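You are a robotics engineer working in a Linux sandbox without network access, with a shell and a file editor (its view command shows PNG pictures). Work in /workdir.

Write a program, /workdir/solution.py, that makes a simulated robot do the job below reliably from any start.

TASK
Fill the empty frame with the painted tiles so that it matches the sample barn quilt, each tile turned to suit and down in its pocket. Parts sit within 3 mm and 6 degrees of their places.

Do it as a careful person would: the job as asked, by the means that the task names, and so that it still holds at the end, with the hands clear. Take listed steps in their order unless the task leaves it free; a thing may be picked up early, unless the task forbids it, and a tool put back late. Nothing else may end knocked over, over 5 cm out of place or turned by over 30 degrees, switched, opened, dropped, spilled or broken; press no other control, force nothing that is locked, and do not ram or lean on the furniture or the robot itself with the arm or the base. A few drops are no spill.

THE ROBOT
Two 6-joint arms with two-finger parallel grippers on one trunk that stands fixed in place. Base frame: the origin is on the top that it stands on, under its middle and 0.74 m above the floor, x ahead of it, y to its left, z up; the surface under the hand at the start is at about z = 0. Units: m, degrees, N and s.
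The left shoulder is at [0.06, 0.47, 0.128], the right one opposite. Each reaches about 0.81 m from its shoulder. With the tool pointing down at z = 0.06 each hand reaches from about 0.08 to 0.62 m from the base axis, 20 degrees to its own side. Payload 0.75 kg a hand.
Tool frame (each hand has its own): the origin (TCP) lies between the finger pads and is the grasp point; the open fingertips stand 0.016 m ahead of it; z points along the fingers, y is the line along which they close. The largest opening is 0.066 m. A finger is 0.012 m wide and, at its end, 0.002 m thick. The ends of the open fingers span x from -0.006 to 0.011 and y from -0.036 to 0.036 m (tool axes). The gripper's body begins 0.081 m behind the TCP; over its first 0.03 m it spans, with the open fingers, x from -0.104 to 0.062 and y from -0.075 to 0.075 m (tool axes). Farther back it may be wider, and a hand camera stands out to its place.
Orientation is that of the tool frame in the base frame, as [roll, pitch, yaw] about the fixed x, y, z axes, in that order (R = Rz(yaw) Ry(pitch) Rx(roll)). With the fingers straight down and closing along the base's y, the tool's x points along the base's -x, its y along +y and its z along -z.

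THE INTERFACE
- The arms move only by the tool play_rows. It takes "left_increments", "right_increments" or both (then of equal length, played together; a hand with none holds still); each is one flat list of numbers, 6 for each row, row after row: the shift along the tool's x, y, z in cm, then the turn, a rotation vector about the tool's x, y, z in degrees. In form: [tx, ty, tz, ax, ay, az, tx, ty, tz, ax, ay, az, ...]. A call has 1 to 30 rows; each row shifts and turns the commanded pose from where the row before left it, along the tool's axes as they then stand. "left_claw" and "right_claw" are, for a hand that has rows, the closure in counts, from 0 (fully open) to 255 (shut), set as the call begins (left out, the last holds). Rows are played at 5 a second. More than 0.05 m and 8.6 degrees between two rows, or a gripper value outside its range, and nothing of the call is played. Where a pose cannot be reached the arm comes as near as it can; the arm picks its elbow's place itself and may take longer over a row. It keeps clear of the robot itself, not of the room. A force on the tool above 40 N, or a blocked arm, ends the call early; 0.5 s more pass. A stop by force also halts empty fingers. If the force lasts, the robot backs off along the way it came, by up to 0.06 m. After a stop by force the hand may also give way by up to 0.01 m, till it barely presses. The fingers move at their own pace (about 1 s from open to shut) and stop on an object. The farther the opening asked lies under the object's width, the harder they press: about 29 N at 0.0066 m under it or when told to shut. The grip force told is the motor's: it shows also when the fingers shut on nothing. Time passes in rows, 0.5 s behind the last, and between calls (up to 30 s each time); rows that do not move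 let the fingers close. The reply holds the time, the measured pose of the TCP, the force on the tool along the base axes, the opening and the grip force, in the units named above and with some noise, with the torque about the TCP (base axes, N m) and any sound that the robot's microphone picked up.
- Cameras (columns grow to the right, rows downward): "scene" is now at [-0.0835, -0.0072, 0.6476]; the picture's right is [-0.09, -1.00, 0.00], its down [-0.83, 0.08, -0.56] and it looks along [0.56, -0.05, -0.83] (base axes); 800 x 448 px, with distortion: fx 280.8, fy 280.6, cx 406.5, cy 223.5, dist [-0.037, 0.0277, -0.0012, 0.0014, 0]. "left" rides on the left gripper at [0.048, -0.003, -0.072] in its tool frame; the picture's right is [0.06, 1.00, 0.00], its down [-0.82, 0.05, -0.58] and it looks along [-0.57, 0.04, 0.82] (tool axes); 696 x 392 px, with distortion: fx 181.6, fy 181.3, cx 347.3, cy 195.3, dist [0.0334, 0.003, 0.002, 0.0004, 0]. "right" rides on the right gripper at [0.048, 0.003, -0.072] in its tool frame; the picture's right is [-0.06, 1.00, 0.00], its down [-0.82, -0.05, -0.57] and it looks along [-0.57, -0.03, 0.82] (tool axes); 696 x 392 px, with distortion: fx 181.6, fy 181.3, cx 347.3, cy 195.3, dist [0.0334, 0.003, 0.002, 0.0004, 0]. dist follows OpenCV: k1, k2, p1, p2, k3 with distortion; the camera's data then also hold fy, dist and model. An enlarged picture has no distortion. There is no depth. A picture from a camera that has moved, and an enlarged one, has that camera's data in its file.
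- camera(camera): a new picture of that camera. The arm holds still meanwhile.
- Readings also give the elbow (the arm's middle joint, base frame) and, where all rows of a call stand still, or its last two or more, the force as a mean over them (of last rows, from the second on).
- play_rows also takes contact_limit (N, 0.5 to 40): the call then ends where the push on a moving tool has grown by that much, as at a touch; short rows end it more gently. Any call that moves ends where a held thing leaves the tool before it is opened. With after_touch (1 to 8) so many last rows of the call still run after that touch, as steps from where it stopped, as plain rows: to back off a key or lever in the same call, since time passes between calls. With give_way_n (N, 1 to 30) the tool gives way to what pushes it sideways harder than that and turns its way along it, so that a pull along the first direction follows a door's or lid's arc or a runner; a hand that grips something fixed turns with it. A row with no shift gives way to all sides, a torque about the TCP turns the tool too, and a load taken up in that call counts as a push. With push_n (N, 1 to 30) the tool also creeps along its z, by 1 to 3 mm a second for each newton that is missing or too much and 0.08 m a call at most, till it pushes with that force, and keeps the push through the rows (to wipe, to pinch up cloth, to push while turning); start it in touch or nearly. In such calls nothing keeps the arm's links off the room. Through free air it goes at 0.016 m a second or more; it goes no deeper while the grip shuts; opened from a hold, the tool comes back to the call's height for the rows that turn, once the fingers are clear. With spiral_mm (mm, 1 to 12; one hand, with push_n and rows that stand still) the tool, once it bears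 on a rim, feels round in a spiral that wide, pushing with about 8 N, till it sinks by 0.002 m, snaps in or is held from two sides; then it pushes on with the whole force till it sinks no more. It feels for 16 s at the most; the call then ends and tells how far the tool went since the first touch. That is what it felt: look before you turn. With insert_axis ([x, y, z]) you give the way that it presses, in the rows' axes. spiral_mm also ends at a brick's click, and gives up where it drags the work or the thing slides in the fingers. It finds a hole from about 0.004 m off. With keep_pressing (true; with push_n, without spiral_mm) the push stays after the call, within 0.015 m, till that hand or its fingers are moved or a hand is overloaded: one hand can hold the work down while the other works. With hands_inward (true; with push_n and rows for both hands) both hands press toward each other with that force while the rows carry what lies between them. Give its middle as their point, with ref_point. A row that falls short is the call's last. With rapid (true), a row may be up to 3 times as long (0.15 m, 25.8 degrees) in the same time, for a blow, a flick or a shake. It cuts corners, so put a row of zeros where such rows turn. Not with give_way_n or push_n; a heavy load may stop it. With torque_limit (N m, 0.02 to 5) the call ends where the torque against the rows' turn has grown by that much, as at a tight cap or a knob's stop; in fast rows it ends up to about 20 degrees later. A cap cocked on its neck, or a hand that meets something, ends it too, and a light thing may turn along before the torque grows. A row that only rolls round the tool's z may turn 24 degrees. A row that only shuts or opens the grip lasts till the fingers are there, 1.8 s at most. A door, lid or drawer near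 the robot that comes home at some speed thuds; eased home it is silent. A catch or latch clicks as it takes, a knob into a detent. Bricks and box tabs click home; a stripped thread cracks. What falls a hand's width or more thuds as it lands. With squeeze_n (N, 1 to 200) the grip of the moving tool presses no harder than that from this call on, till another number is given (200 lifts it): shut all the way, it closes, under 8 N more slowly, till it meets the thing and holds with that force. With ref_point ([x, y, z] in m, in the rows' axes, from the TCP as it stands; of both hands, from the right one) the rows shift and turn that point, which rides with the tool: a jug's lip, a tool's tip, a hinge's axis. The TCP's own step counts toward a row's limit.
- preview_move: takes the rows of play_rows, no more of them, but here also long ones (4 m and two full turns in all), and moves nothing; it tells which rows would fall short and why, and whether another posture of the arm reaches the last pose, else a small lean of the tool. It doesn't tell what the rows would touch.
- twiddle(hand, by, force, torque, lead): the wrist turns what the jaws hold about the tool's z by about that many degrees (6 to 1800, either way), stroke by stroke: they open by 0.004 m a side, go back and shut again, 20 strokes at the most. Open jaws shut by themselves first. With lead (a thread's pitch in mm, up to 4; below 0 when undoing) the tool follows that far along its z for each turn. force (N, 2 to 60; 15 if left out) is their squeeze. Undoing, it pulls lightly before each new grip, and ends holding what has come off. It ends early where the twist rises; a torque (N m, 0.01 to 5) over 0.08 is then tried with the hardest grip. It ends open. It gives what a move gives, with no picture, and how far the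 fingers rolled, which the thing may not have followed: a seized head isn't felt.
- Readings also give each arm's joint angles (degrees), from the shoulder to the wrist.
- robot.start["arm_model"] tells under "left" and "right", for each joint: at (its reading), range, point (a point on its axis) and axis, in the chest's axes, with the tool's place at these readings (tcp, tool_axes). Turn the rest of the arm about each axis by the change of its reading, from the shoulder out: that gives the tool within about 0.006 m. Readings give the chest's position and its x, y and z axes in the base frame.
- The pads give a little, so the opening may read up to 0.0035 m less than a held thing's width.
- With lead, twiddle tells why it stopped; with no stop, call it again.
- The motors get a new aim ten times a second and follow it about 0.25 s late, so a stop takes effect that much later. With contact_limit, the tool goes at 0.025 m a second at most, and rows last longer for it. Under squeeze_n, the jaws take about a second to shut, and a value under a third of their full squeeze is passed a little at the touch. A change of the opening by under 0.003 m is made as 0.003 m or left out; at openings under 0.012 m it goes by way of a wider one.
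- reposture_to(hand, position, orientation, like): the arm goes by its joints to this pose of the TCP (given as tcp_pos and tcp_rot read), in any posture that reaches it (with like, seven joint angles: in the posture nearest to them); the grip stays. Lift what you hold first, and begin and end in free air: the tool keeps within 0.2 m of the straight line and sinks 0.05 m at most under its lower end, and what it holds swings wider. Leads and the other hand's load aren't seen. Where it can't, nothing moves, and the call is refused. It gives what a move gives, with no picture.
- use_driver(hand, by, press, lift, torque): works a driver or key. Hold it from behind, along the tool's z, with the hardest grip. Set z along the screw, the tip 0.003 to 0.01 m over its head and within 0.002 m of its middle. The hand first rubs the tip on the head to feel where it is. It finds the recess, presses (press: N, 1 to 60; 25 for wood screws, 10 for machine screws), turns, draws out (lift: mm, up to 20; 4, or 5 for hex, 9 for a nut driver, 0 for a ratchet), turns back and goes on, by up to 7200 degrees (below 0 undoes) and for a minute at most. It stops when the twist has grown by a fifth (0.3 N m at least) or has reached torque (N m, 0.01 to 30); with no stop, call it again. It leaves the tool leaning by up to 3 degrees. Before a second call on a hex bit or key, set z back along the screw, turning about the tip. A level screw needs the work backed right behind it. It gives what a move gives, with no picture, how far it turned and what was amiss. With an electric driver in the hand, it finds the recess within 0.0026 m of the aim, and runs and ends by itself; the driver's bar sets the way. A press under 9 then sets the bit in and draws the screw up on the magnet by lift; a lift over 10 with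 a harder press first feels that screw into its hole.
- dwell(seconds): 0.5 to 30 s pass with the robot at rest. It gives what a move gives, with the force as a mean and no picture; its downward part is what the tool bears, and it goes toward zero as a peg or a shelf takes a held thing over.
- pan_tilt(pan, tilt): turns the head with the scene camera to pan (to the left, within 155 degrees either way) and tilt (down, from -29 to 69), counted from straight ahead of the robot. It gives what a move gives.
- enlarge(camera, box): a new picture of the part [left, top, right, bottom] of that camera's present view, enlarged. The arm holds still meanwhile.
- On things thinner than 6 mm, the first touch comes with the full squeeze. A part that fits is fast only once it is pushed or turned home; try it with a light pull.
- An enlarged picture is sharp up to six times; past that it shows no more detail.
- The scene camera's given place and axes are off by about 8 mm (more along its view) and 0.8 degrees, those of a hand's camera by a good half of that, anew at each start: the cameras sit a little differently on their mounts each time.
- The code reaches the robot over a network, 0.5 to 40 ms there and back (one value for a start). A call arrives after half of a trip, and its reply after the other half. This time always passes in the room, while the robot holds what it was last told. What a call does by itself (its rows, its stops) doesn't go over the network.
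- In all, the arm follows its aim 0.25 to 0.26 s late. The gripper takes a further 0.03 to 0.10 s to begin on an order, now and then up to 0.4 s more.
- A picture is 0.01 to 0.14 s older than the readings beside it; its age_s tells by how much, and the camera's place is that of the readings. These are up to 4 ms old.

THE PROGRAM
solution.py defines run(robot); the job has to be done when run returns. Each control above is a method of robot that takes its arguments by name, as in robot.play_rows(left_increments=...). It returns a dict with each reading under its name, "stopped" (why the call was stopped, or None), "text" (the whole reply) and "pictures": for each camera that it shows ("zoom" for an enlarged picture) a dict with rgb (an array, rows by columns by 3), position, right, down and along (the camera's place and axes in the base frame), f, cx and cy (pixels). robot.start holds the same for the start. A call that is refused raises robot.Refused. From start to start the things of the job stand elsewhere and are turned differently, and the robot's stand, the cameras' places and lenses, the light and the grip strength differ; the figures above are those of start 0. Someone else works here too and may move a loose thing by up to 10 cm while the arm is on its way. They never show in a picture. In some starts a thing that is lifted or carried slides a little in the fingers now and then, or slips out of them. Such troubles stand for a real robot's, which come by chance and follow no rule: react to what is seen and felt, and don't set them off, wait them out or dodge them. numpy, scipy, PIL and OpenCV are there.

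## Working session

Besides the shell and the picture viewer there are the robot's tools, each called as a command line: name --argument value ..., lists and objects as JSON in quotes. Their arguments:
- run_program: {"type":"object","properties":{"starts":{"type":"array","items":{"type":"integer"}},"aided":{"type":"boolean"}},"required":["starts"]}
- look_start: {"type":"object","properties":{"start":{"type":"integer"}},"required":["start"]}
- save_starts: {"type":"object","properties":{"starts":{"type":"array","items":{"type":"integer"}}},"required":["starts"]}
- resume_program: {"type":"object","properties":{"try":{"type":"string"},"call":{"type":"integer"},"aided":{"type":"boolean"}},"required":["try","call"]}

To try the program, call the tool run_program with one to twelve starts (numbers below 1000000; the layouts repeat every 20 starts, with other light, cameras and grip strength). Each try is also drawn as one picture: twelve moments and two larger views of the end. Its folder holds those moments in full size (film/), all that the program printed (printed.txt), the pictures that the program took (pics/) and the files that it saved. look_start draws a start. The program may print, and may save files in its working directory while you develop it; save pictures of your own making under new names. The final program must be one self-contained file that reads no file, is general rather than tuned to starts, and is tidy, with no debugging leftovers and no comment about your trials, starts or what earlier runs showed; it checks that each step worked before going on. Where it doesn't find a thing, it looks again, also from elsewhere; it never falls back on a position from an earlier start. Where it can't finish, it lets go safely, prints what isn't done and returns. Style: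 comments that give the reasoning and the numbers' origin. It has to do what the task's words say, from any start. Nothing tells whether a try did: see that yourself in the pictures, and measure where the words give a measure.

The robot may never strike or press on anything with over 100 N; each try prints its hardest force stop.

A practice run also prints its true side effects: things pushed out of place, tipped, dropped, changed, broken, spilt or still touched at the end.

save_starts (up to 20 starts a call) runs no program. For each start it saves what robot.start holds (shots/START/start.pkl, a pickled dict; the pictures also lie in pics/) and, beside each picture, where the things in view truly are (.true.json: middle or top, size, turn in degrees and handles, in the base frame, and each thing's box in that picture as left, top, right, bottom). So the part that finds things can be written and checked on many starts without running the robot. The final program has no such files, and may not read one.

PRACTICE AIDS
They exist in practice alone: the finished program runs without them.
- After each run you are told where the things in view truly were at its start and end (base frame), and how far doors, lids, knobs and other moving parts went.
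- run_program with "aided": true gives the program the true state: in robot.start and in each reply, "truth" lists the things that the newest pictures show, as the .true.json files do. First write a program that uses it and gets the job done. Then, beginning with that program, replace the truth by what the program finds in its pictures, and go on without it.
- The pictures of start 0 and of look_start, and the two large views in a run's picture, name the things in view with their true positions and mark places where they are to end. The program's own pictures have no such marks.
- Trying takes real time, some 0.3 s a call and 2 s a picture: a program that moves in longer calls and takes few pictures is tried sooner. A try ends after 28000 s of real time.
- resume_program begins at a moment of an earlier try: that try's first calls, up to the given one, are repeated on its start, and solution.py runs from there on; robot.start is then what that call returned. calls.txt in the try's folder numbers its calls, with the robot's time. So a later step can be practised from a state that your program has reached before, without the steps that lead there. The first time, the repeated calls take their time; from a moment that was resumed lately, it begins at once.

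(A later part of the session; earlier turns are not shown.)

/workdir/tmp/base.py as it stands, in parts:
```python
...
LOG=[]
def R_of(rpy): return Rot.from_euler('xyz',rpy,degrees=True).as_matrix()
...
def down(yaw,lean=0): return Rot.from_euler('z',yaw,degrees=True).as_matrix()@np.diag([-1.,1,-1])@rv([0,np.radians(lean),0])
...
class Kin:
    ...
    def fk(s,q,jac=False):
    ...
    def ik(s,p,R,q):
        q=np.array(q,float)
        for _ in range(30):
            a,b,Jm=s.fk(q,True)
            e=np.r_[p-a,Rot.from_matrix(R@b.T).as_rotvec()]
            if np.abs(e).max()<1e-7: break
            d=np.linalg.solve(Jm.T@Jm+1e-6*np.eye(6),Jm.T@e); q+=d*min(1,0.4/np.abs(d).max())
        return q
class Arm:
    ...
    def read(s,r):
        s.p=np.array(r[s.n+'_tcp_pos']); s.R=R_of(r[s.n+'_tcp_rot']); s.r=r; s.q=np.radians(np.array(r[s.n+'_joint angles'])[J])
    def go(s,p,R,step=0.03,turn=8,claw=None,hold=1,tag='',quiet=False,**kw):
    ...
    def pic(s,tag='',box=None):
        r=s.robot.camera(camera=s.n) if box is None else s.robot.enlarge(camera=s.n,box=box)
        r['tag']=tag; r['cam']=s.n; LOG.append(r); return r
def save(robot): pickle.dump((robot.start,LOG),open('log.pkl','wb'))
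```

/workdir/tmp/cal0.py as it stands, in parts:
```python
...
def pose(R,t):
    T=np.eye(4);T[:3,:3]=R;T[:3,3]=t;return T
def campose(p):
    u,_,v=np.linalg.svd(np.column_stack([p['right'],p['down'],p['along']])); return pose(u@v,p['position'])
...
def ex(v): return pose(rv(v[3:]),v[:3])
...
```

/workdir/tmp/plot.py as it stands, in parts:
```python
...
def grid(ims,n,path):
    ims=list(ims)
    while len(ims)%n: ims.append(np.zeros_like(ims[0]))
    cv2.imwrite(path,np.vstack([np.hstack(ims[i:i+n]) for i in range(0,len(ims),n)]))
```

```bash
cd /workdir; cat tmp/base.py > solution.py; cat >> solution.py <<'E'
def run(robot):
    L=Arm(robot,'left');A=Arm(robot,'right')
    L.go([0.25,0.33,0.25],down(0),quiet=True)
    def rec(r,tag):
        A.read(r); r['cmd']=('right',A.cp,A.cR); r['tag']=tag; LOG.append(r)
    A.go([0.31,-0.08,0.12],down(0),tag='go',quiet=True)
    A.go([0.31,-0.08,0.08],down(0),tag='go',hold=0,quiet=True)
    for i in range(6): rec(robot.dwell(seconds=0.5),'dwell')
    rec(robot.dwell(seconds=5),'dwell5')
    for i in range(6): A.go(A.cp,A.cR,hold=0,tag='zero',quiet=True)
    for i in range(14): A.go(A.cp-[0,0,0.001],A.cR,hold=0,tag='dz1',quiet=True)
    for i in range(3):
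        A.go([0.31,-0.08,0.10],down(0),tag='up',hold=0,quiet=True)
        for j in range(6): A.go(A.cp-[0,0,0.008],A.cR,step=0.002,hold=0,tag='dz8',quiet=True)
    for i in range(8): A.go(A.cp+[0.0005,0,0],A.cR,hold=0,tag='dx.5',quiet=True)
    for i in range(12): A.go(A.cp-[0.0005,0,0],A.cR,hold=0,tag='-dx.5',quiet=True)
    for i in range(8): A.go(A.cp+[0,0.0005,0],A.cR,hold=0,tag='dy.5',quiet=True)
    save(robot)
E
cat > tmp/hy2.py <<'E'
import sys; sys.path.insert(0,'tmp')
from base import *
np.set_printoptions(precision=2,suppress=True,linewidth=170,floatmode='fixed')
S,L=pickle.load(open(sys.argv[1]+'/log.pkl','rb'))
k=Kin(S,'right')
for r in L:
    if 'cmd' in r and r['cmd'][0]=='right':
        q=np.radians(np.array(r['right_joint angles'])[J]); p=np.array(r['right_tcp_pos'])
        Q=k.ik(p,R_of(r['right_tcp_rot']),q); C=k.ik(*r['cmd'][1:],q)
        print('%-6s%5.1f'%(r['tag'],r['time_s']),' '.join('%5.1f'%x for x in (p-[.31,-.08,0])*1000),'|',' '.join('%5.2f'%x for x in np.degrees(C-Q)),'|',*r['right_contact_force'])
E
```

```text
(no output)
```

run_program --starts '[0]'

```text
start 0: the program ran to its end; ended at 81 s after 79 calls; force stops 0; side effects: none; picture: runs/005_start0/film.png
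truly, at the start (base frame, m): pink and yellow tile middle [0.281, 0.244, 0.018], turned -145.0 degrees; pink and yellow tile middle [0.524, 0.286, 0.015], turned 60.0 degrees; pink and yellow tile middle [0.493, -0.071, 0.018], turned 133.0 degrees; pink and yellow tile middle [0.22, 0.109, 0.018], turned 107.0 degrees; teal and cream tile middle [0.367, 0.231, 0.018], turned -87.0 degrees; teal and cream tile middle [0.412, 0.072, 0.018], turned -69.0 degrees; teal and cream tile middle [0.213, -0.309, 0.018], turned 128.0 degrees; teal and cream tile middle [0.363, -0.338, 0.018], turned -42.0 degrees; blue and cream tile middle [0.519, -0.325, 0.016], turned 172.0 degrees; blue and cream tile middle [0.502, 0.095, 0.018], turned -73.0 degrees; blue and cream tile middle [0.326, -0.215, 0.018], turned -95.0 degrees; blue and cream tile middle [0.295, 0.127, 0.018], turned -24.0 degrees; red and cream tile middle [0.45, 0.331, 0.017], turned -163.0 degrees; red and cream tile middle [0.479, -0.425, 0.018], turned -176.0 degrees; red and cream tile middle [0.181, -0.225, 0.015], turned -119.0 degrees; red and cream tile middle [0.454, -0.144, 0.018], turned 0.0 degrees
truly, at the end (base frame, m): pink and yellow tile middle [0.281, 0.244, 0.018], turned -145.0 degrees; pink and yellow tile middle [0.524, 0.286, 0.015], turned 60.0 degrees; pink and yellow tile middle [0.493, -0.071, 0.018], turned 133.0 degrees; pink and yellow tile middle [0.22, 0.109, 0.018], turned 107.0 degrees; teal and cream tile middle [0.367, 0.231, 0.018], turned -87.0 degrees; teal and cream tile middle [0.412, 0.072, 0.018], turned -69.0 degrees; teal and cream tile middle [0.213, -0.309, 0.018], turned 128.0 degrees; teal and cream tile middle [0.363, -0.338, 0.018], turned -42.0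 degrees; blue and cream tile middle [0.519, -0.325, 0.016], turned 172.0 degrees; blue and cream tile middle [0.502, 0.095, 0.018], turned -73.0 degrees; blue and cream tile middle [0.326, -0.215, 0.018], turned -95.0 degrees; blue and cream tile middle [0.295, 0.127, 0.018], turned -24.0 degrees; red and cream tile middle [0.45, 0.331, 0.017], turned -163.0 degrees; red and cream tile middle [0.479, -0.425, 0.018], turned -176.0 degrees; red and cream tile middle [0.181, -0.225, 0.015], turned -119.0 degrees; red and cream tile middle [0.454, -0.144, 0.018], turned 0.0 degrees
```

```bash
cd /workdir; python3 tmp/hy2.py $(ls -d runs/* | tail -1)
```

```text
go      3.5   1.1   1.6 126.3 | -0.01  0.21  0.89  0.04 -0.60 -0.12 | 1.5 2.2 2.6
go      4.5   0.7   0.8  88.4 |  0.00  0.87  0.27  0.05 -0.28 -0.11 | 1.1 0.8 2.8
dwell   5.5   0.5   0.8  87.9 | -0.02  0.86  0.18  0.05 -0.19 -0.13 | 0.5 0.5 2.4
dwell   6.5   0.4   0.7  87.6 | -0.02  0.87  0.11  0.05 -0.12 -0.14 | 0.5 0.7 2.4
dwell   7.5   0.5   0.6  87.3 | -0.03  0.81  0.16  0.10 -0.19 -0.16 | 0.0 0.6 2.4
dwell   8.6   0.4   0.5  87.0 | -0.03  0.81  0.08  0.10 -0.12 -0.16 | 0.0 1.1 1.3
dwell   9.6   0.3   0.5  86.8 | -0.01  0.78  0.10  0.01 -0.16 -0.11 | -0.2 -0.4 2.8
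dwell  10.6   0.1   0.3  86.5 | -0.04  0.76  0.08  0.07 -0.20 -0.16 | 0.1 0.1 1.9
dwell5 16.2  -0.4   0.2  85.4 | -0.11  0.70 -0.05  0.13 -0.10 -0.25 | 0.1 -0.7 1.7
zero   16.9  -0.4   0.2  85.3 | -0.11  0.69 -0.06  0.13 -0.08 -0.25 | -0.1 -0.1 1.6
zero   17.6  -0.4   0.2  85.2 | -0.07  0.65 -0.02  0.04 -0.14 -0.18 | -0.3 -1.0 1.7
zero   18.4  -0.5   0.2  85.1 | -0.08  0.66 -0.04  0.04 -0.12 -0.19 | 0.2 -0.3 0.7
zero   19.1  -0.5   0.1  85.0 | -0.08  0.67 -0.08  0.04 -0.09 -0.19 | 0.2 -0.2 0.9
zero   19.9  -0.6   0.1  84.9 | -0.09  0.67 -0.10  0.04 -0.07 -0.20 | -1.2 -0.8 1.2
zero   20.6  -0.6  -0.1  84.9 | -0.07  0.70 -0.16  0.04 -0.05 -0.18 | -0.1 -0.5 1.3
dz1    21.4  -0.5   0.1  84.8 | -0.11  0.75 -0.06  0.13 -0.14 -0.25 | -0.3 -1.4 2.0
dz1    22.1  -0.2   0.7  83.8 | -0.12  0.63  0.14  0.13 -0.22 -0.26 | -1.6 -1.6 2.3
dz1    22.9   0.4   1.5  83.0 | -0.08  0.66  0.13  0.05  0.07 -0.19 | 0.5 0.9 3.1
dz1    23.6   0.3   1.5  82.4 | -0.09  0.70  0.15  0.05  0.01 -0.20 | 1.0 1.2 3.3
dz1    24.3  -0.2   0.8  80.1 | -0.12  0.72 -0.15  0.11  0.20 -0.25 | 0.3 1.2 2.4
dz1    25.1  -0.1   1.0  79.6 | -0.10  0.77 -0.13  0.05  0.22 -0.21 | 0.7 1.7 3.6
dz1    25.8  -0.2   0.9  78.6 | -0.12  0.74 -0.08  0.11  0.11 -0.26 | -0.1 0.2 3.4
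dz1    26.6  -0.1   1.0  78.1 | -0.10  0.80 -0.08  0.05  0.14 -0.21 | 0.7 1.6 1.9
dz1    27.3   0.2   1.1  77.1 | -0.07  0.76 -0.01  0.05  0.11 -0.19 | 0.5 1.0 3.1
dz1    28.0   0.2   1.4  76.4 | -0.09  0.74  0.09  0.05  0.04 -0.21 | 0.4 0.7 1.7
dz1    28.8   0.2   1.2  74.5 | -0.09  0.57  0.18  0.07 -0.11 -0.21 | -0.7 -0.6 1.0
dz1    29.5   0.8   1.9  73.8 | -0.09  0.51  0.33  0.11 -0.07 -0.22 | -0.3 0.3 3.5
dz1    30.3   1.0   2.2  73.4 | -0.10  0.58  0.35  0.14 -0.01 -0.24 | 0.5 1.6 3.4
dz1    31.0   0.8   1.9  72.9 | -0.06  0.64  0.34  0.05 -0.13 -0.18 | 1.3 1.1 4.0
up     31.9  -1.7  -1.6  88.0 | -0.11 -1.07 -0.68  0.09  0.49 -0.23 | 0.8 0.5 -4.6
dz8    33.5  -0.5   0.5  88.5 | -0.13 -0.58  0.24  0.10 -0.19 -0.26 | 4.1 6.1 0.4
dz8    35.0   0.6   1.6  86.0 | -0.07 -0.01  0.42  0.06 -0.13 -0.19 | 2.6 3.5 0.2
dz8    36.6   1.1   2.3  82.5 | -0.08  0.44  0.59  0.11 -0.25 -0.21 | 0.1 0.3 2.7
dz8    38.1   0.4   1.6  73.4 | -0.09  0.48  0.30  0.07 -0.15 -0.22 | 1.3 1.3 3.1
dz8    39.5   1.5   2.6  66.5 | -0.06  0.41  0.66  0.11 -0.29 -0.20 | 0.1 0.7 3.2
dz8    40.8   1.3   2.3  58.6 | -0.06  0.50  0.52  0.11 -0.25 -0.20 | 0.9 1.0 2.4
up     41.8  -1.6  -1.4  89.0 | -0.13 -1.11 -0.41  0.15  0.19 -0.17 | -0.1 0.4 -3.6
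dz8    43.3   0.2   1.1  89.5 | -0.11 -0.60  0.47  0.14 -0.26 -0.15 | 3.8 5.3 0.2
dz8    44.8   1.0   2.1  86.2 | -0.06 -0.12  0.63  0.06 -0.24 -0.08 | 2.1 4.1 3.1
dz8    46.4   0.9   1.8  81.7 | -0.06  0.40  0.49  0.07 -0.26 -0.08 | 0.7 2.0 2.5
dz8    47.9   1.3   2.6  74.4 | -0.08  0.39  0.65  0.10 -0.27 -0.11 | 0.3 0.8 2.3
dz8    49.3   1.5   2.5  66.7 | -0.05  0.44  0.65  0.11 -0.31 -0.19 | 0.8 0.5 2.3
dz8    50.6   1.4   2.6  58.3 | -0.07  0.43  0.59  0.11 -0.24 -0.21 | 0.0 0.7 3.4
up     51.5  -1.6  -1.9  89.4 | -0.10 -1.00 -0.50  0.15  0.17 -0.14 | -0.5 0.7 -4.5
dz8    53.1   0.1   0.6  89.9 | -0.09 -0.48  0.36  0.14 -0.27 -0.13 | 3.1 5.3 0.5
dz8    54.6   1.1   1.9  86.8 | -0.05  0.03  0.51  0.10 -0.13 -0.08 | 0.8 2.5 3.2
dz8    56.2   0.9   1.9  81.9 | -0.08  0.49  0.39  0.11 -0.10 -0.21 | 1.1 2.4 2.8
dz8    57.7   1.0   2.0  74.3 | -0.07  0.51  0.44  0.11 -0.17 -0.21 | 1.0 0.7 3.8
dz8    59.1   1.6   2.5  66.7 | -0.04  0.43  0.66  0.11 -0.31 -0.18 | 0.0 1.5 3.0
dz8    60.4   1.4   2.2  58.4 | -0.04  0.49  0.49  0.11 -0.21 -0.18 | 1.0 1.0 3.7
dx.5   61.1   1.4   2.3  57.8 | -0.09  0.40  0.53  0.07 -0.29 -0.22 | 0.5 0.5 3.1
dx.5   61.9   1.3   2.2  57.3 | -0.14  0.43  0.37  0.07 -0.17 -0.17 | -1.0 0.5 2.7
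dx.5   62.6   1.3   2.2  57.0 | -0.20  0.46  0.26  0.07 -0.09 -0.22 | 0.2 -0.3 2.1
dx.5   63.4   1.9   1.5  56.9 | -0.16  0.50  0.18  0.13 -0.12 -0.21 | -1.4 -2.3 2.6
dx.5   64.1   2.2   1.3  55.6 | -0.16  0.36  0.14  0.10 -0.08 -0.19 | -3.2 -4.0 -0.2
dx.5   64.8   2.5   1.1  55.5 | -0.16  0.40  0.04  0.10 -0.03 -0.20 | -2.0 -1.8 1.4
dx.5   65.6   2.5   1.1  55.4 | -0.22  0.45 -0.05  0.10  0.01 -0.25 | -2.0 -2.9 1.2
dx.5   66.3   2.5   1.0  54.7 | -0.25  0.37 -0.07  0.06 -0.03 -0.27 | -4.5 -4.8 1.0
-dx.5  67.1   2.6   1.1  54.7 | -0.19  0.30  0.06  0.06 -0.08 -0.22 | -3.4 -5.1 0.1
-dx.5  67.8   2.6   1.1  54.7 | -0.14  0.25  0.14  0.06 -0.11 -0.17 | -3.1 -3.8 0.0
-dx.5  68.6   2.6   1.1  54.6 | -0.09  0.19  0.21  0.06 -0.13 -0.11 | -0.7 -0.3 0.5
-dx.5  69.3   2.6   1.0  54.5 | -0.03  0.15  0.26  0.06 -0.14 -0.06 | -1.3 1.2 1.1
-dx.5  70.1   2.6   0.9  54.4 |  0.03  0.11  0.31  0.06 -0.14  0.00 | 1.5 1.5 1.4
-dx.5  70.8   2.6   1.0  54.3 |  0.07  0.04  0.41  0.06 -0.17  0.05 | 2.0 2.8 1.8
-dx.5  71.5   2.6   0.9  54.2 |  0.13 -0.00  0.46  0.06 -0.18  0.11 | 1.6 3.5 1.3
-dx.5  72.3   2.1   0.5  53.2 |  0.16 -0.01  0.27  0.07  0.02  0.03 | 2.3 2.6 2.3
-dx.5  73.0   2.0   0.4  53.1 |  0.18 -0.10  0.39  0.12 -0.10  0.04 | 3.4 4.0 1.1
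-dx.5  73.8   1.5  -0.1  52.5 |  0.23 -0.15  0.36  0.09 -0.15  0.09 | 2.7 3.5 1.4
-dx.5  74.5   0.9   0.3  52.4 |  0.19 -0.21  0.44  0.09 -0.17  0.06 | 2.8 2.3 0.4
-dx.5  75.2   0.3   0.7  52.3 |  0.16 -0.27  0.51  0.09 -0.19  0.12 | 2.7 3.9 1.4
dy.5   76.0   0.2   0.7  52.3 |  0.18 -0.18  0.37  0.09 -0.13  0.14 | 2.1 2.9 0.7
dy.5   76.7  -0.1   0.8  52.2 |  0.18 -0.10  0.21  0.09 -0.06  0.14 | -0.3 -1.0 0.1
dy.5   77.5  -0.1   0.8  52.2 |  0.21 -0.03  0.09  0.09 -0.01  0.17 | -0.2 -0.9 0.2
dy.5   78.2  -0.1   0.9  52.2 |  0.23  0.03 -0.01  0.09  0.03  0.20 | -0.1 -0.2 0.3
dy.5   79.0  -1.0   1.2  52.2 |  0.15  0.15 -0.21  0.09  0.11  0.12 | -3.2 -3.5 -0.3
dy.5   79.7  -1.0   1.3  52.3 |  0.18  0.22 -0.30  0.09  0.14  0.14 | -1.9 -2.6 -1.1
dy.5   80.5  -1.0   1.4  52.3 |  0.21  0.28 -0.40  0.09  0.18  0.17 | -2.4 -3.1 -1.0
dy.5   81.2  -1.5   1.9  52.5 |  0.15  0.34 -0.47  0.09  0.18  0.12 | -2.7 -5.6 -0.5
```

```bash
cd /workdir; cat > tmp/fing.py <<'E'
import sys; sys.path.insert(0,'tmp')
from cal0 import *
S,L=pickle.load(open('runs/004_start0/log.pkl','rb'))
Z=[]
for r in L:
    if 'cmd' in r: last=r
    elif r['tag']=='claw' or r is L[-1]: Z.append((r['cam'],r['pictures']['zoom'],last))
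def ray(p,last,n,uv):
    Rc=R_of(last[n+'_tcp_rot']).T@campose(p)[:3,:3]
    return Rc@np.array([(uv[0]-p['cx'])/p['f'],(uv[1]-p['cy'])/p['f'],1])
# hand-picked points: A near-inner tip, A2 near-outer tip, B far-inner tip, then points on near-outer, near-inner, far-inner edges
pts=[{-1:dict(A=(109,167),A2=(99,167),B=(125,231),no=(0,205),fi=(83,389),ni=(20,330)),1:dict(A=(608,131),A2=(618,130),B=(597,197),no=(695,165),fi=(695,385))},
     {-1:dict(A=(209,160),A2=(199,160),B=(220,226),no=(0,272),fi=(196,389)),1:dict(A=(504,138),A2=(514,137),B=(499,204),no=(695,199),fi=(570,389))},
     {-1:dict(no=(76,318)),1:dict(no=(695,272))}]
gaps=[.0661,.0389,0]
def model(x,s,gap):
    c=x[:3]; w,t0,sx,sy,bx,by=x[3:9]
    A=np.array([w/2,s*gap/2,.016]);B=np.array([-w/2,s*gap/2,.016]);A2=A+[0,s*t0,0]
    return c,dict(A=A,B=B,A2=A2),dict(no=(A2,np.array([sx,s*sy,-1])),fi=(B,np.array([bx,s*by,-1])))
def res(x):
    o=[]
    for i in range(3):
        for s in (-1,1):
            c,Pp,Ln=model(x,s,gaps[i])
            for k,uv in pts[i][s].items():
                d=ray(Z[i][1],Z[i][2],'right',uv); d/=np.linalg.norm(d)
                if k in Pp: v=Pp[k]-c; o+=list(np.cross(v/np.linalg.norm(v),d)*745)
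                elif k in Ln: nn=np.cross(Ln[k][0]-c,Ln[k][1]); o.append(nn@d/np.linalg.norm(nn)*745)
    return np.array(o)
o=least_squares(res,[.048,.003,-.072,.012,.002,.1,.3,-.1,0],x_scale='jac'); print(o.x[:5]*1000,o.x[5:],o.fun)
# the whole finger in wide pictures, brightened
ims=[]
for f in ['011_right','015_right']:
    a=cv2.imread(f'runs/003_start0/pics/{f}.png'); ims.append((255*(a/255)**.5).astype(np.uint8))
a=cv2.imread('runs/004_start0/pics/215_left.png'); ims.append((255*(a/255)**.5).astype(np.uint8))
a=cv2.imread('runs/004_start0/pics/217_left.png'); ims.append((255*(a/255)**.5).astype(np.uint8))
from plot import grid; grid(ims,2,'tmp/a.png')
E
python3 tmp/fing.py
```

```text
[ 44.66  -3.18 -77.     9.76   1.38] [-0.05  0.89 -0.18  0.03] [  3.31  -3.69   0.23   3.04  -3.16   0.24   2.43  -3.84   0.06   4.39  -6.07   2.5    3.04  -0.12   3.08   3.37  -0.05   2.03   3.94  -0.45   6.5   -1.98   3.34  -1.56   1.16   3.01  -1.01   1.1
   2.41  -3.05   0.75  -8.33  -2.02   1.78   2.92   0.05   2.31   3.28   0.14   1.02   3.26  -0.25  -2.82  -5.1   -6.52 -10.55]
```

View /workdir/tmp/a.png

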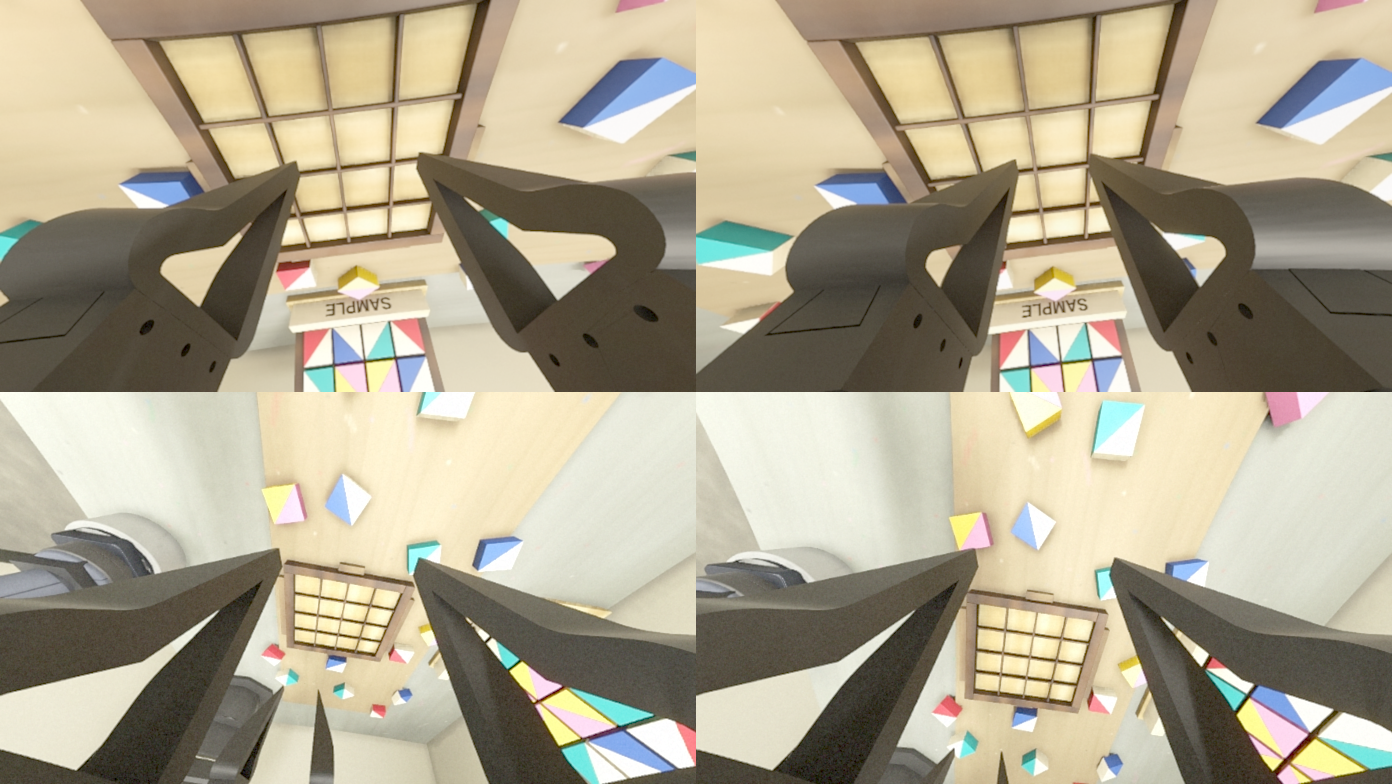

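```bash
cd /workdir; cat > tmp/cal1.py <<'E'
import sys; sys.path.insert(0,'tmp')
from cal0 import *
S,L=pickle.load(open('runs/004_start0/log.pkl','rb'))
O=pickle.load(open('tmp/cal0.pkl','rb'))
k=Kin(S,'right')
O=[o for o in O if o[0]=='right']
O=[o for o in O if abs(o[5][6]+121)>3]
Q=[k.ik(o[2][:3,3],o[2][:3,:3],np.radians(np.array(o[5])[J])) for o in O]
def model(x,q,o):
    p,R,Jm=k.fk(q,True)
    lever=Jm[2]  # vertical speed per joint = lever of gravity
    dq=np.r_[0,x[6:10],0]+np.r_[0,x[16]*lever[1],x[17]*lever[2],x[18]*lever[3],x[18]*lever[4],0]
    p2,R2=k.fk(q+dq)
    mount=np.linalg.inv(pose(R,p))@o[4]
    return ex(x[:6])@pose(R2,p2)@ex(x[10:16])@mount
sig=np.r_[[.01]*3,[.02,.02,.05],[.05]*4,[.005]*3,[.01,.01,.05],[.05]*3]
def res(x,use):
    out=[]
    for q,o,u in zip(Q,O,use):
        C=model(x,q,o); out+=list(u*np.r_[(o[3]-C)[:3,3]/.0003,Rot.from_matrix(o[3][:3,:3]@C[:3,:3].T).as_rotvec()/.002])
    return np.r_[out,x/sig]
use=[o[1] in('hyst','yaw','pos') for o in O]
r=least_squares(res,np.zeros(19),args=(use,),x_scale=sig,loss='soft_l1'); x=r.x
print('base',x[:3]*1000,np.degrees(x[3:6]),'dq',np.degrees(x[6:10]),'mount',x[10:13]*1000,np.degrees(x[13:16]),'sag',np.degrees(x[16:]))
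e=res(x,[1]*len(O))[:-19].reshape(-1,6)*np.r_[[.3]*3,[.115]*3]
for i,(o,a) in enumerate(zip(O,e)):
    if o[1]!='hyst' or i%3==0: print(o[1],o[2][:3,3]*100,a)
print(e[:30].std(0))
E
python3 tmp/cal1.py
```

```text
base [-10.76   3.14   6.93] [ 0.26  0.06 -0.54] dq [ 0.21  1.23  1.41 -2.41] mount [ 1.79 -5.24 -4.67] [-0.38 -0.13  1.05] sag [-0.15  3.9  -3.71]
hyst [31.15 -7.78  8.64] [-0.17 -0.07  0.11  0.   -0.    0.05]
hyst [30.67 -7.59  7.54] [-0.06 -0.09 -0.04  0.01  0.01  0.04]
hyst [30.72 -8.47  5.7 ] [ 0.03 -0.12 -0.1   0.03 -0.01  0.01]
hyst [32.03 -8.85  6.3 ] [ 0.56 -0.37 -0.01  0.02 -0.02 -0.03]
hyst [30.21 -7.03  6.49] [-0.05  0.25  0.03 -0.05 -0.01  0.  ]
hyst [31.16 -6.73  7.21] [-0.05  0.12  0.07 -0.06  0.   -0.03]
hyst [30.87 -6.53  7.24] [ 0.02  0.15 -0.11 -0.04 -0.   -0.02]
hyst [30.23 -6.18  8.68] [-0.15  0.19 -0.01 -0.09  0.02 -0.  ]
hyst [31.2  -8.61  6.76] [ 0.19 -0.12  0.08  0.02  0.03  0.02]
hyst [30.13 -8.03  6.53] [ 0.24  0.26 -0.13  0.02  0.02  0.02]
yaw [31.01 -8.07  7.96] [-0.06 -0.15  0.25  0.01  0.03  0.01]
yawz [31.01 -8.07  7.96] [ 0.41 -0.42  0.39  0.06  0.32 -0.02]
yaw [31.1  -8.06  8.34] [-0.16 -0.13  0.14  0.04 -0.07 -0.  ]
yawz [31.1  -8.06  8.34] [ 0.17 -0.21  0.11 -0.03  0.05 -0.02]
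yaw [31.08 -8.04  8.34] [ 0.22 -0.08  0.11  0.02  0.05 -0.02]
yawz [31.08 -8.04  8.34] [ 0.2   0.26  0.21 -0.17 -0.04 -0.03]
yaw [30.98 -8.04  8.44] [ 0.08 -0.13  0.31  0.04  0.02 -0.01]
yawz [30.98 -8.04  8.44] [ 0.14  0.38  0.37 -0.19 -0.02 -0.05]
yaw [30.95 -8.02  8.51] [-0.04 -0.38  0.35  0.03 -0.02  0.01]
yawz [30.95 -8.02  8.51] [ 0.52 -0.65  0.49  0.07  0.3  -0.02]
yaw [31.03 -7.95  8.55] [-0.56 -0.13  0.04 -0.07 -0.1   0.04]
yawz [31.03 -7.95  8.55] [-0.69 -0.62  0.07  0.19 -0.09 -0.02]
yaw [31.04 -7.94  8.56] [-0.19 -0.05  0.22 -0.06 -0.06 -0.02]
yawz [31.04 -7.94  8.56] [-0.42 -0.25  0.17  0.03 -0.04 -0.03]
claw [30.91 -8.03 13.09] [-4.09 -0.99  1.58  0.01  0.28 -0.01]
claw [31.03 -7.94 13.34] [-4.44 -1.07  1.32  0.03  0.24 -0.01]
claw [30.99 -7.97 13.5 ] [-3.83 -1.08  1.52  0.04  0.37 -0.04]
claw [31.   -7.93 13.57] [-4.29 -1.08  1.4   0.04  0.31 -0.03]
pos [24.72 -2.29  9.08] [-1.06  1.11  0.03 -0.17  0.05  0.01]
pos [38.09 -2.07  9.32] [ 1.38  0.7   0.29 -0.16  0.28 -0.04]
pos [ 38.09 -14.75   8.33] [ 1.83 -1.93 -0.45  0.16 -0.08 -0.05]
pos [ 25.05 -14.85   8.68] [-0.57 -1.63 -0.39  0.19 -0.01  0.06]
pos [ 24.91 -14.94  19.24] [ 0.22  0.29  3.3  -0.55  0.41  0.01]
pos [ 30.01 -29.62  11.8 ] [-0.05 -4.33  0.06 -0.01 -0.12 -0.06]
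pos [ 29.9  -20.09   8.15] [ 0.09 -2.56 -1.12  0.21 -0.25 -0.01]
[0.2  0.18 0.13 0.04 0.02 0.02]
```

```bash
cd /workdir; cat tmp/base.py > solution.py; cat >> solution.py <<'E'
def run(robot):
    L=Arm(robot,'left');A=Arm(robot,'right')
    L.go([0.25,0.33,0.25],down(0),quiet=True)
    # finger profile, seen square-on by the scene camera
    A.go([0.22,-0.05,0.30],down(0,-40),claw=100,hold=4,quiet=True)
    s=robot.camera(camera='scene')['pictures']['scene']; v=A.p-s['position']
    u=s['cx']+s['f']*(v@s['right'])/(v@s['along']); w=s['cy']+s['f']*(v@s['down'])/(v@s['along'])
    r=robot.enlarge(camera='scene',box=[int(u-67),int(w-45),int(u+67),int(w+30)]); r['tag']='prof'; LOG.append(r)
    A.go([0.34,-0.09,0.15],down(0),claw=0,quiet=True)
    A.go([0.34,-0.09,0.045],down(0),quiet=True)
    A.pic('geo'); A.pic('geoz',[290,60,406,125]);A.pic('geoz',[420,80,536,145]); A.pic('geoz',[200,20,500,190])
    A.go([0.34,-0.09,0.07],down(45),quiet=True)
    A.go([0.37,-0.13,0.055],down(-45,20),quiet=True)
    A.pic('geo'); A.pic('geoz',[290,130,406,195]); A.pic('geoz',[200,20,500,190])
    # blue tile at (0.326,-0.215), yaw -95
    A.go([0.337,-0.222,0.12],down(87),quiet=True); A.pic('tile'); A.pic('tilez',[175,35,520,230])
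    A.go([0.336,-0.222,0.05],down(87),claw=40,quiet=True); A.pic('tilez',[175,35,520,230])
    A.go([0.336,-0.222,0.022],down(87),step=0.005); A.pic('tilez',[175,35,520,230])
    A.go(A.cp,A.cR,claw=255,hold=6,tag='close'); A.pic('held',[175,35,520,230])
    A.go([0.336,-0.222,0.08],down(87),step=0.01); A.pic('held',[175,35,520,230])
    A.go([0.32,-0.09,0.08],down(0),step=0.02); A.pic('held'); A.pic('held',[175,35,520,230])
    A.go([0.32,-0.09,0.045],down(0),step=0.01); A.pic('held'); A.pic('held',[175,35,520,230])
    A.go([0.32,-0.09,0.08],down(0),step=0.02)
    A.go([0.336,-0.222,0.08],down(87),step=0.02)
    A.go([0.336,-0.222,0.022],down(87),step=0.005)
    for c in (105,100,95,90,85,80): A.go(A.cp,A.cR,claw=c,hold=3,tag=f'open{c}')
    A.go([0.336,-0.222,0.12],down(87),step=0.01)
    save(robot)
E
```

```text
(no output)
```

run_program --starts '[0]'

```text
start 0: the program ran to its end; ended at 49 s after 42 calls; force stops 0; side effects: none; picture: runs/006_start0/film.png
truly, at the start (base frame, m): pink and yellow tile middle [0.281, 0.244, 0.018], turned -145.0 degrees; pink and yellow tile middle [0.524, 0.286, 0.015], turned 60.0 degrees; pink and yellow tile middle [0.493, -0.071, 0.018], turned 133.0 degrees; pink and yellow tile middle [0.22, 0.109, 0.018], turned 107.0 degrees; teal and cream tile middle [0.367, 0.231, 0.018], turned -87.0 degrees; teal and cream tile middle [0.412, 0.072, 0.018], turned -69.0 degrees; teal and cream tile middle [0.213, -0.309, 0.018], turned 128.0 degrees; teal and cream tile middle [0.363, -0.338, 0.018], turned -42.0 degrees; blue and cream tile middle [0.519, -0.325, 0.016], turned 172.0 degrees; blue and cream tile middle [0.502, 0.095, 0.018], turned -73.0 degrees; blue and cream tile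 middle [0.326, -0.215, 0.018], turned -95.0 degrees; blue and cream tile middle [0.295, 0.127, 0.018], turned -24.0 degrees; red and cream tile middle [0.45, 0.331, 0.017], turned -163.0 degrees; red and cream tile middle [0.479, -0.425, 0.018], turned -176.0 degrees; red and cream tile middle [0.181, -0.225, 0.015], turned -119.0 degrees; red and cream tile middle [0.454, -0.144, 0.018], turned 0.0 degrees
truly, at the end (base frame, m): pink and yellow tile middle [0.281, 0.244, 0.018], turned -145.0 degrees; pink and yellow tile middle [0.524, 0.286, 0.015], turned 60.0 degrees; pink and yellow tile middle [0.493, -0.071, 0.018], turned 133.0 degrees; pink and yellow tile middle [0.22, 0.109, 0.018], turned 107.0 degrees; teal and cream tile middle [0.367, 0.231, 0.018], turned -87.0 degrees; teal and cream tile middle [0.412, 0.072, 0.018], turned -69.0 degrees; teal and cream tile middle [0.213, -0.309, 0.018], turned 128.0 degrees; teal and cream tile middle [0.363, -0.338, 0.018], turned -42.0 degrees; blue and cream tile middle [0.519, -0.325, 0.016], turned 172.0 degrees; blue and cream tile middle [0.502, 0.095, 0.018], turned -73.0 degrees; blue and cream tile middle [0.248, -0.247, 0.018], turned -92.0 degrees; blue and cream tile middle [0.295, 0.127, 0.018], turned -24.0 degrees; red and cream tile middle [0.45, 0.331, 0.017], turned -163.0 degrees; red and cream tile middle [0.479, -0.425, 0.018], turned -176.0 degrees; red and cream tile middle [0.181, -0.225, 0.015], turned -119.0 degrees; red and cream tile middle [0.454, -0.144, 0.018], turned 0.0 degrees
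right  t 21.2 cmd [ 0.336 -0.222  0.022] err mm [2.9 2.9 6. ] rot [ 0.7 -0.3 -0. ] None F [1.3, 0.5, 3.0] gap 0.056 0.1
right close t 23.8 cmd [ 0.336 -0.222  0.022] err mm [1.9 2.3 4. ] rot [ 0.7 -0.2 -0. ] None F [1.1, 0.4, 0.8] gap 0.0 22.5
right  t 25.8 cmd [ 0.336 -0.222  0.08 ] err mm [-2.9 -1.4 -5.9] rot [-0.3  0.9 -0. ] None F [1.3, -0.1, -5.0] gap 0.0 22.4
right  t 28.7 cmd [ 0.32 -0.09  0.08] err mm [-0.1 -0.7  2.8] rot [ 0.2 -0.1  0.1] None F [-5.0, -6.3, -0.8] gap 0.0 22.8
right  t 30.4 cmd [ 0.32  -0.09   0.045] err mm [2.1 2.3 6.7] rot [ 0.6 -0.4 -0.1] None F [0.8, 1.3, 2.9] gap 0.0 22.5
right  t 31.6 cmd [ 0.32 -0.09  0.08] err mm [ -1.1  -2.6 -10.3] rot [-1.1  0.7  0. ] None F [0.4, 0.6, -4.8] gap 0.0 22.9
right  t 34.5 cmd [ 0.336 -0.222  0.08 ] err mm [ 0.   1.2 -2.6] rot [ 0.   0.5 -0.3] None F [4.6, 5.4, -1.5] gap 0.0 23.2
right  t 37.7 cmd [ 0.336 -0.222  0.022] err mm [2.8 3.2 6.5] rot [ 0.6 -0.3 -0.3] None F [1.1, 0.8, 3.9] gap 0.0 22.6
right open105 t 39.6 cmd [ 0.336 -0.222  0.022] err mm [2.5 3.  4.9] rot [ 0.8 -0.4 -0.1] None F [2.3, 1.3, 2.6] gap 0.0389 0.0
right open100 t 41.0 cmd [ 0.336 -0.222  0.022] err mm [2.3 2.9 4.6] rot [ 0.7 -0.4 -0. ] None F [0.9, 1.3, 1.2] gap 0.0389 0.1
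right open95 t 42.3 cmd [ 0.336 -0.222  0.022] err mm [1.7 3.4 4.5] rot [ 0.8 -0.2 -0. ] None F [-2.0, -1.9, 0.7] gap 0.042 0.1
right open90 t 43.7 cmd [ 0.336 -0.222  0.022] err mm [1.7 3.3 4.4] rot [ 0.8 -0.2 -0. ] None F [-2.2, -1.4, 1.5] gap 0.042 0.1
right open85 t 45.0 cmd [ 0.336 -0.222  0.022] err mm [1.8 3.4 4.2] rot [ 0.9 -0.2 -0. ] None F [0.5, 0.6, 1.8] gap 0.0449 0.1
right open80 t 46.4 cmd [ 0.336 -0.222  0.022] err mm [1.7 3.3 4. ] rot [ 0.8 -0.2 -0. ] None F [0.6, -0.3, 0.9] gap 0.0449 0.1
right  t 49.1 cmd [ 0.336 -0.222  0.12 ] err mm [-2.4  0.1 -6.9] rot [-0.3  1.1  0.1] None F [0.3, 0.8, -3.7] gap 0.0449 0.0
```

```bash
cd /workdir; cat > tmp/show.py <<'E'
import sys,pickle,cv2,numpy as np; sys.path.insert(0,'tmp')
from plot import grid
S,L=pickle.load(open(sys.argv[1]+'/log.pkl','rb'))
P=[(r['tag'],list(r['pictures'].values())[0]) for r in L if r['pictures']]
idx=[int(a) for a in sys.argv[3].split(',')]
ims=[]
for i in idx:
    im=cv2.resize(P[i][1]['rgb'][...,::-1].copy(),(696,390)); cv2.putText(im,f'{i} {P[i][0]}',(5,20),0,.7,(0,255,0),2); ims.append(im)
grid(ims,2,sys.argv[2]); print([(i,p[0]) for i,p in enumerate(P)])
E
D=$(ls -d runs/* | tail -1); python3 tmp/show.py $D tmp/a.png 0,2,3,6; python3 tmp/show.py $D tmp/b.png 9,11,12,13,15,17
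```

```text
[(0, 'prof'), (1, 'geo'), (2, 'geoz'), (3, 'geoz'), (4, 'geoz'), (5, 'geo'), (6, 'geoz'), (7, 'geoz'), (8, 'tile'), (9, 'tilez'), (10, 'tilez'), (11, 'tilez'), (12, 'held'), (13, 'held'), (14, 'held'), (15, 'held'), (16, 'held'), (17, 'held')]
[(0, 'prof'), (1, 'geo'), (2, 'geoz'), (3, 'geoz'), (4, 'geoz'), (5, 'geo'), (6, 'geoz'), (7, 'geoz'), (8, 'tile'), (9, 'tilez'), (10, 'tilez'), (11, 'tilez'), (12, 'held'), (13, 'held'), (14, 'held'), (15, 'held'), (16, 'held'), (17, 'held')]
```

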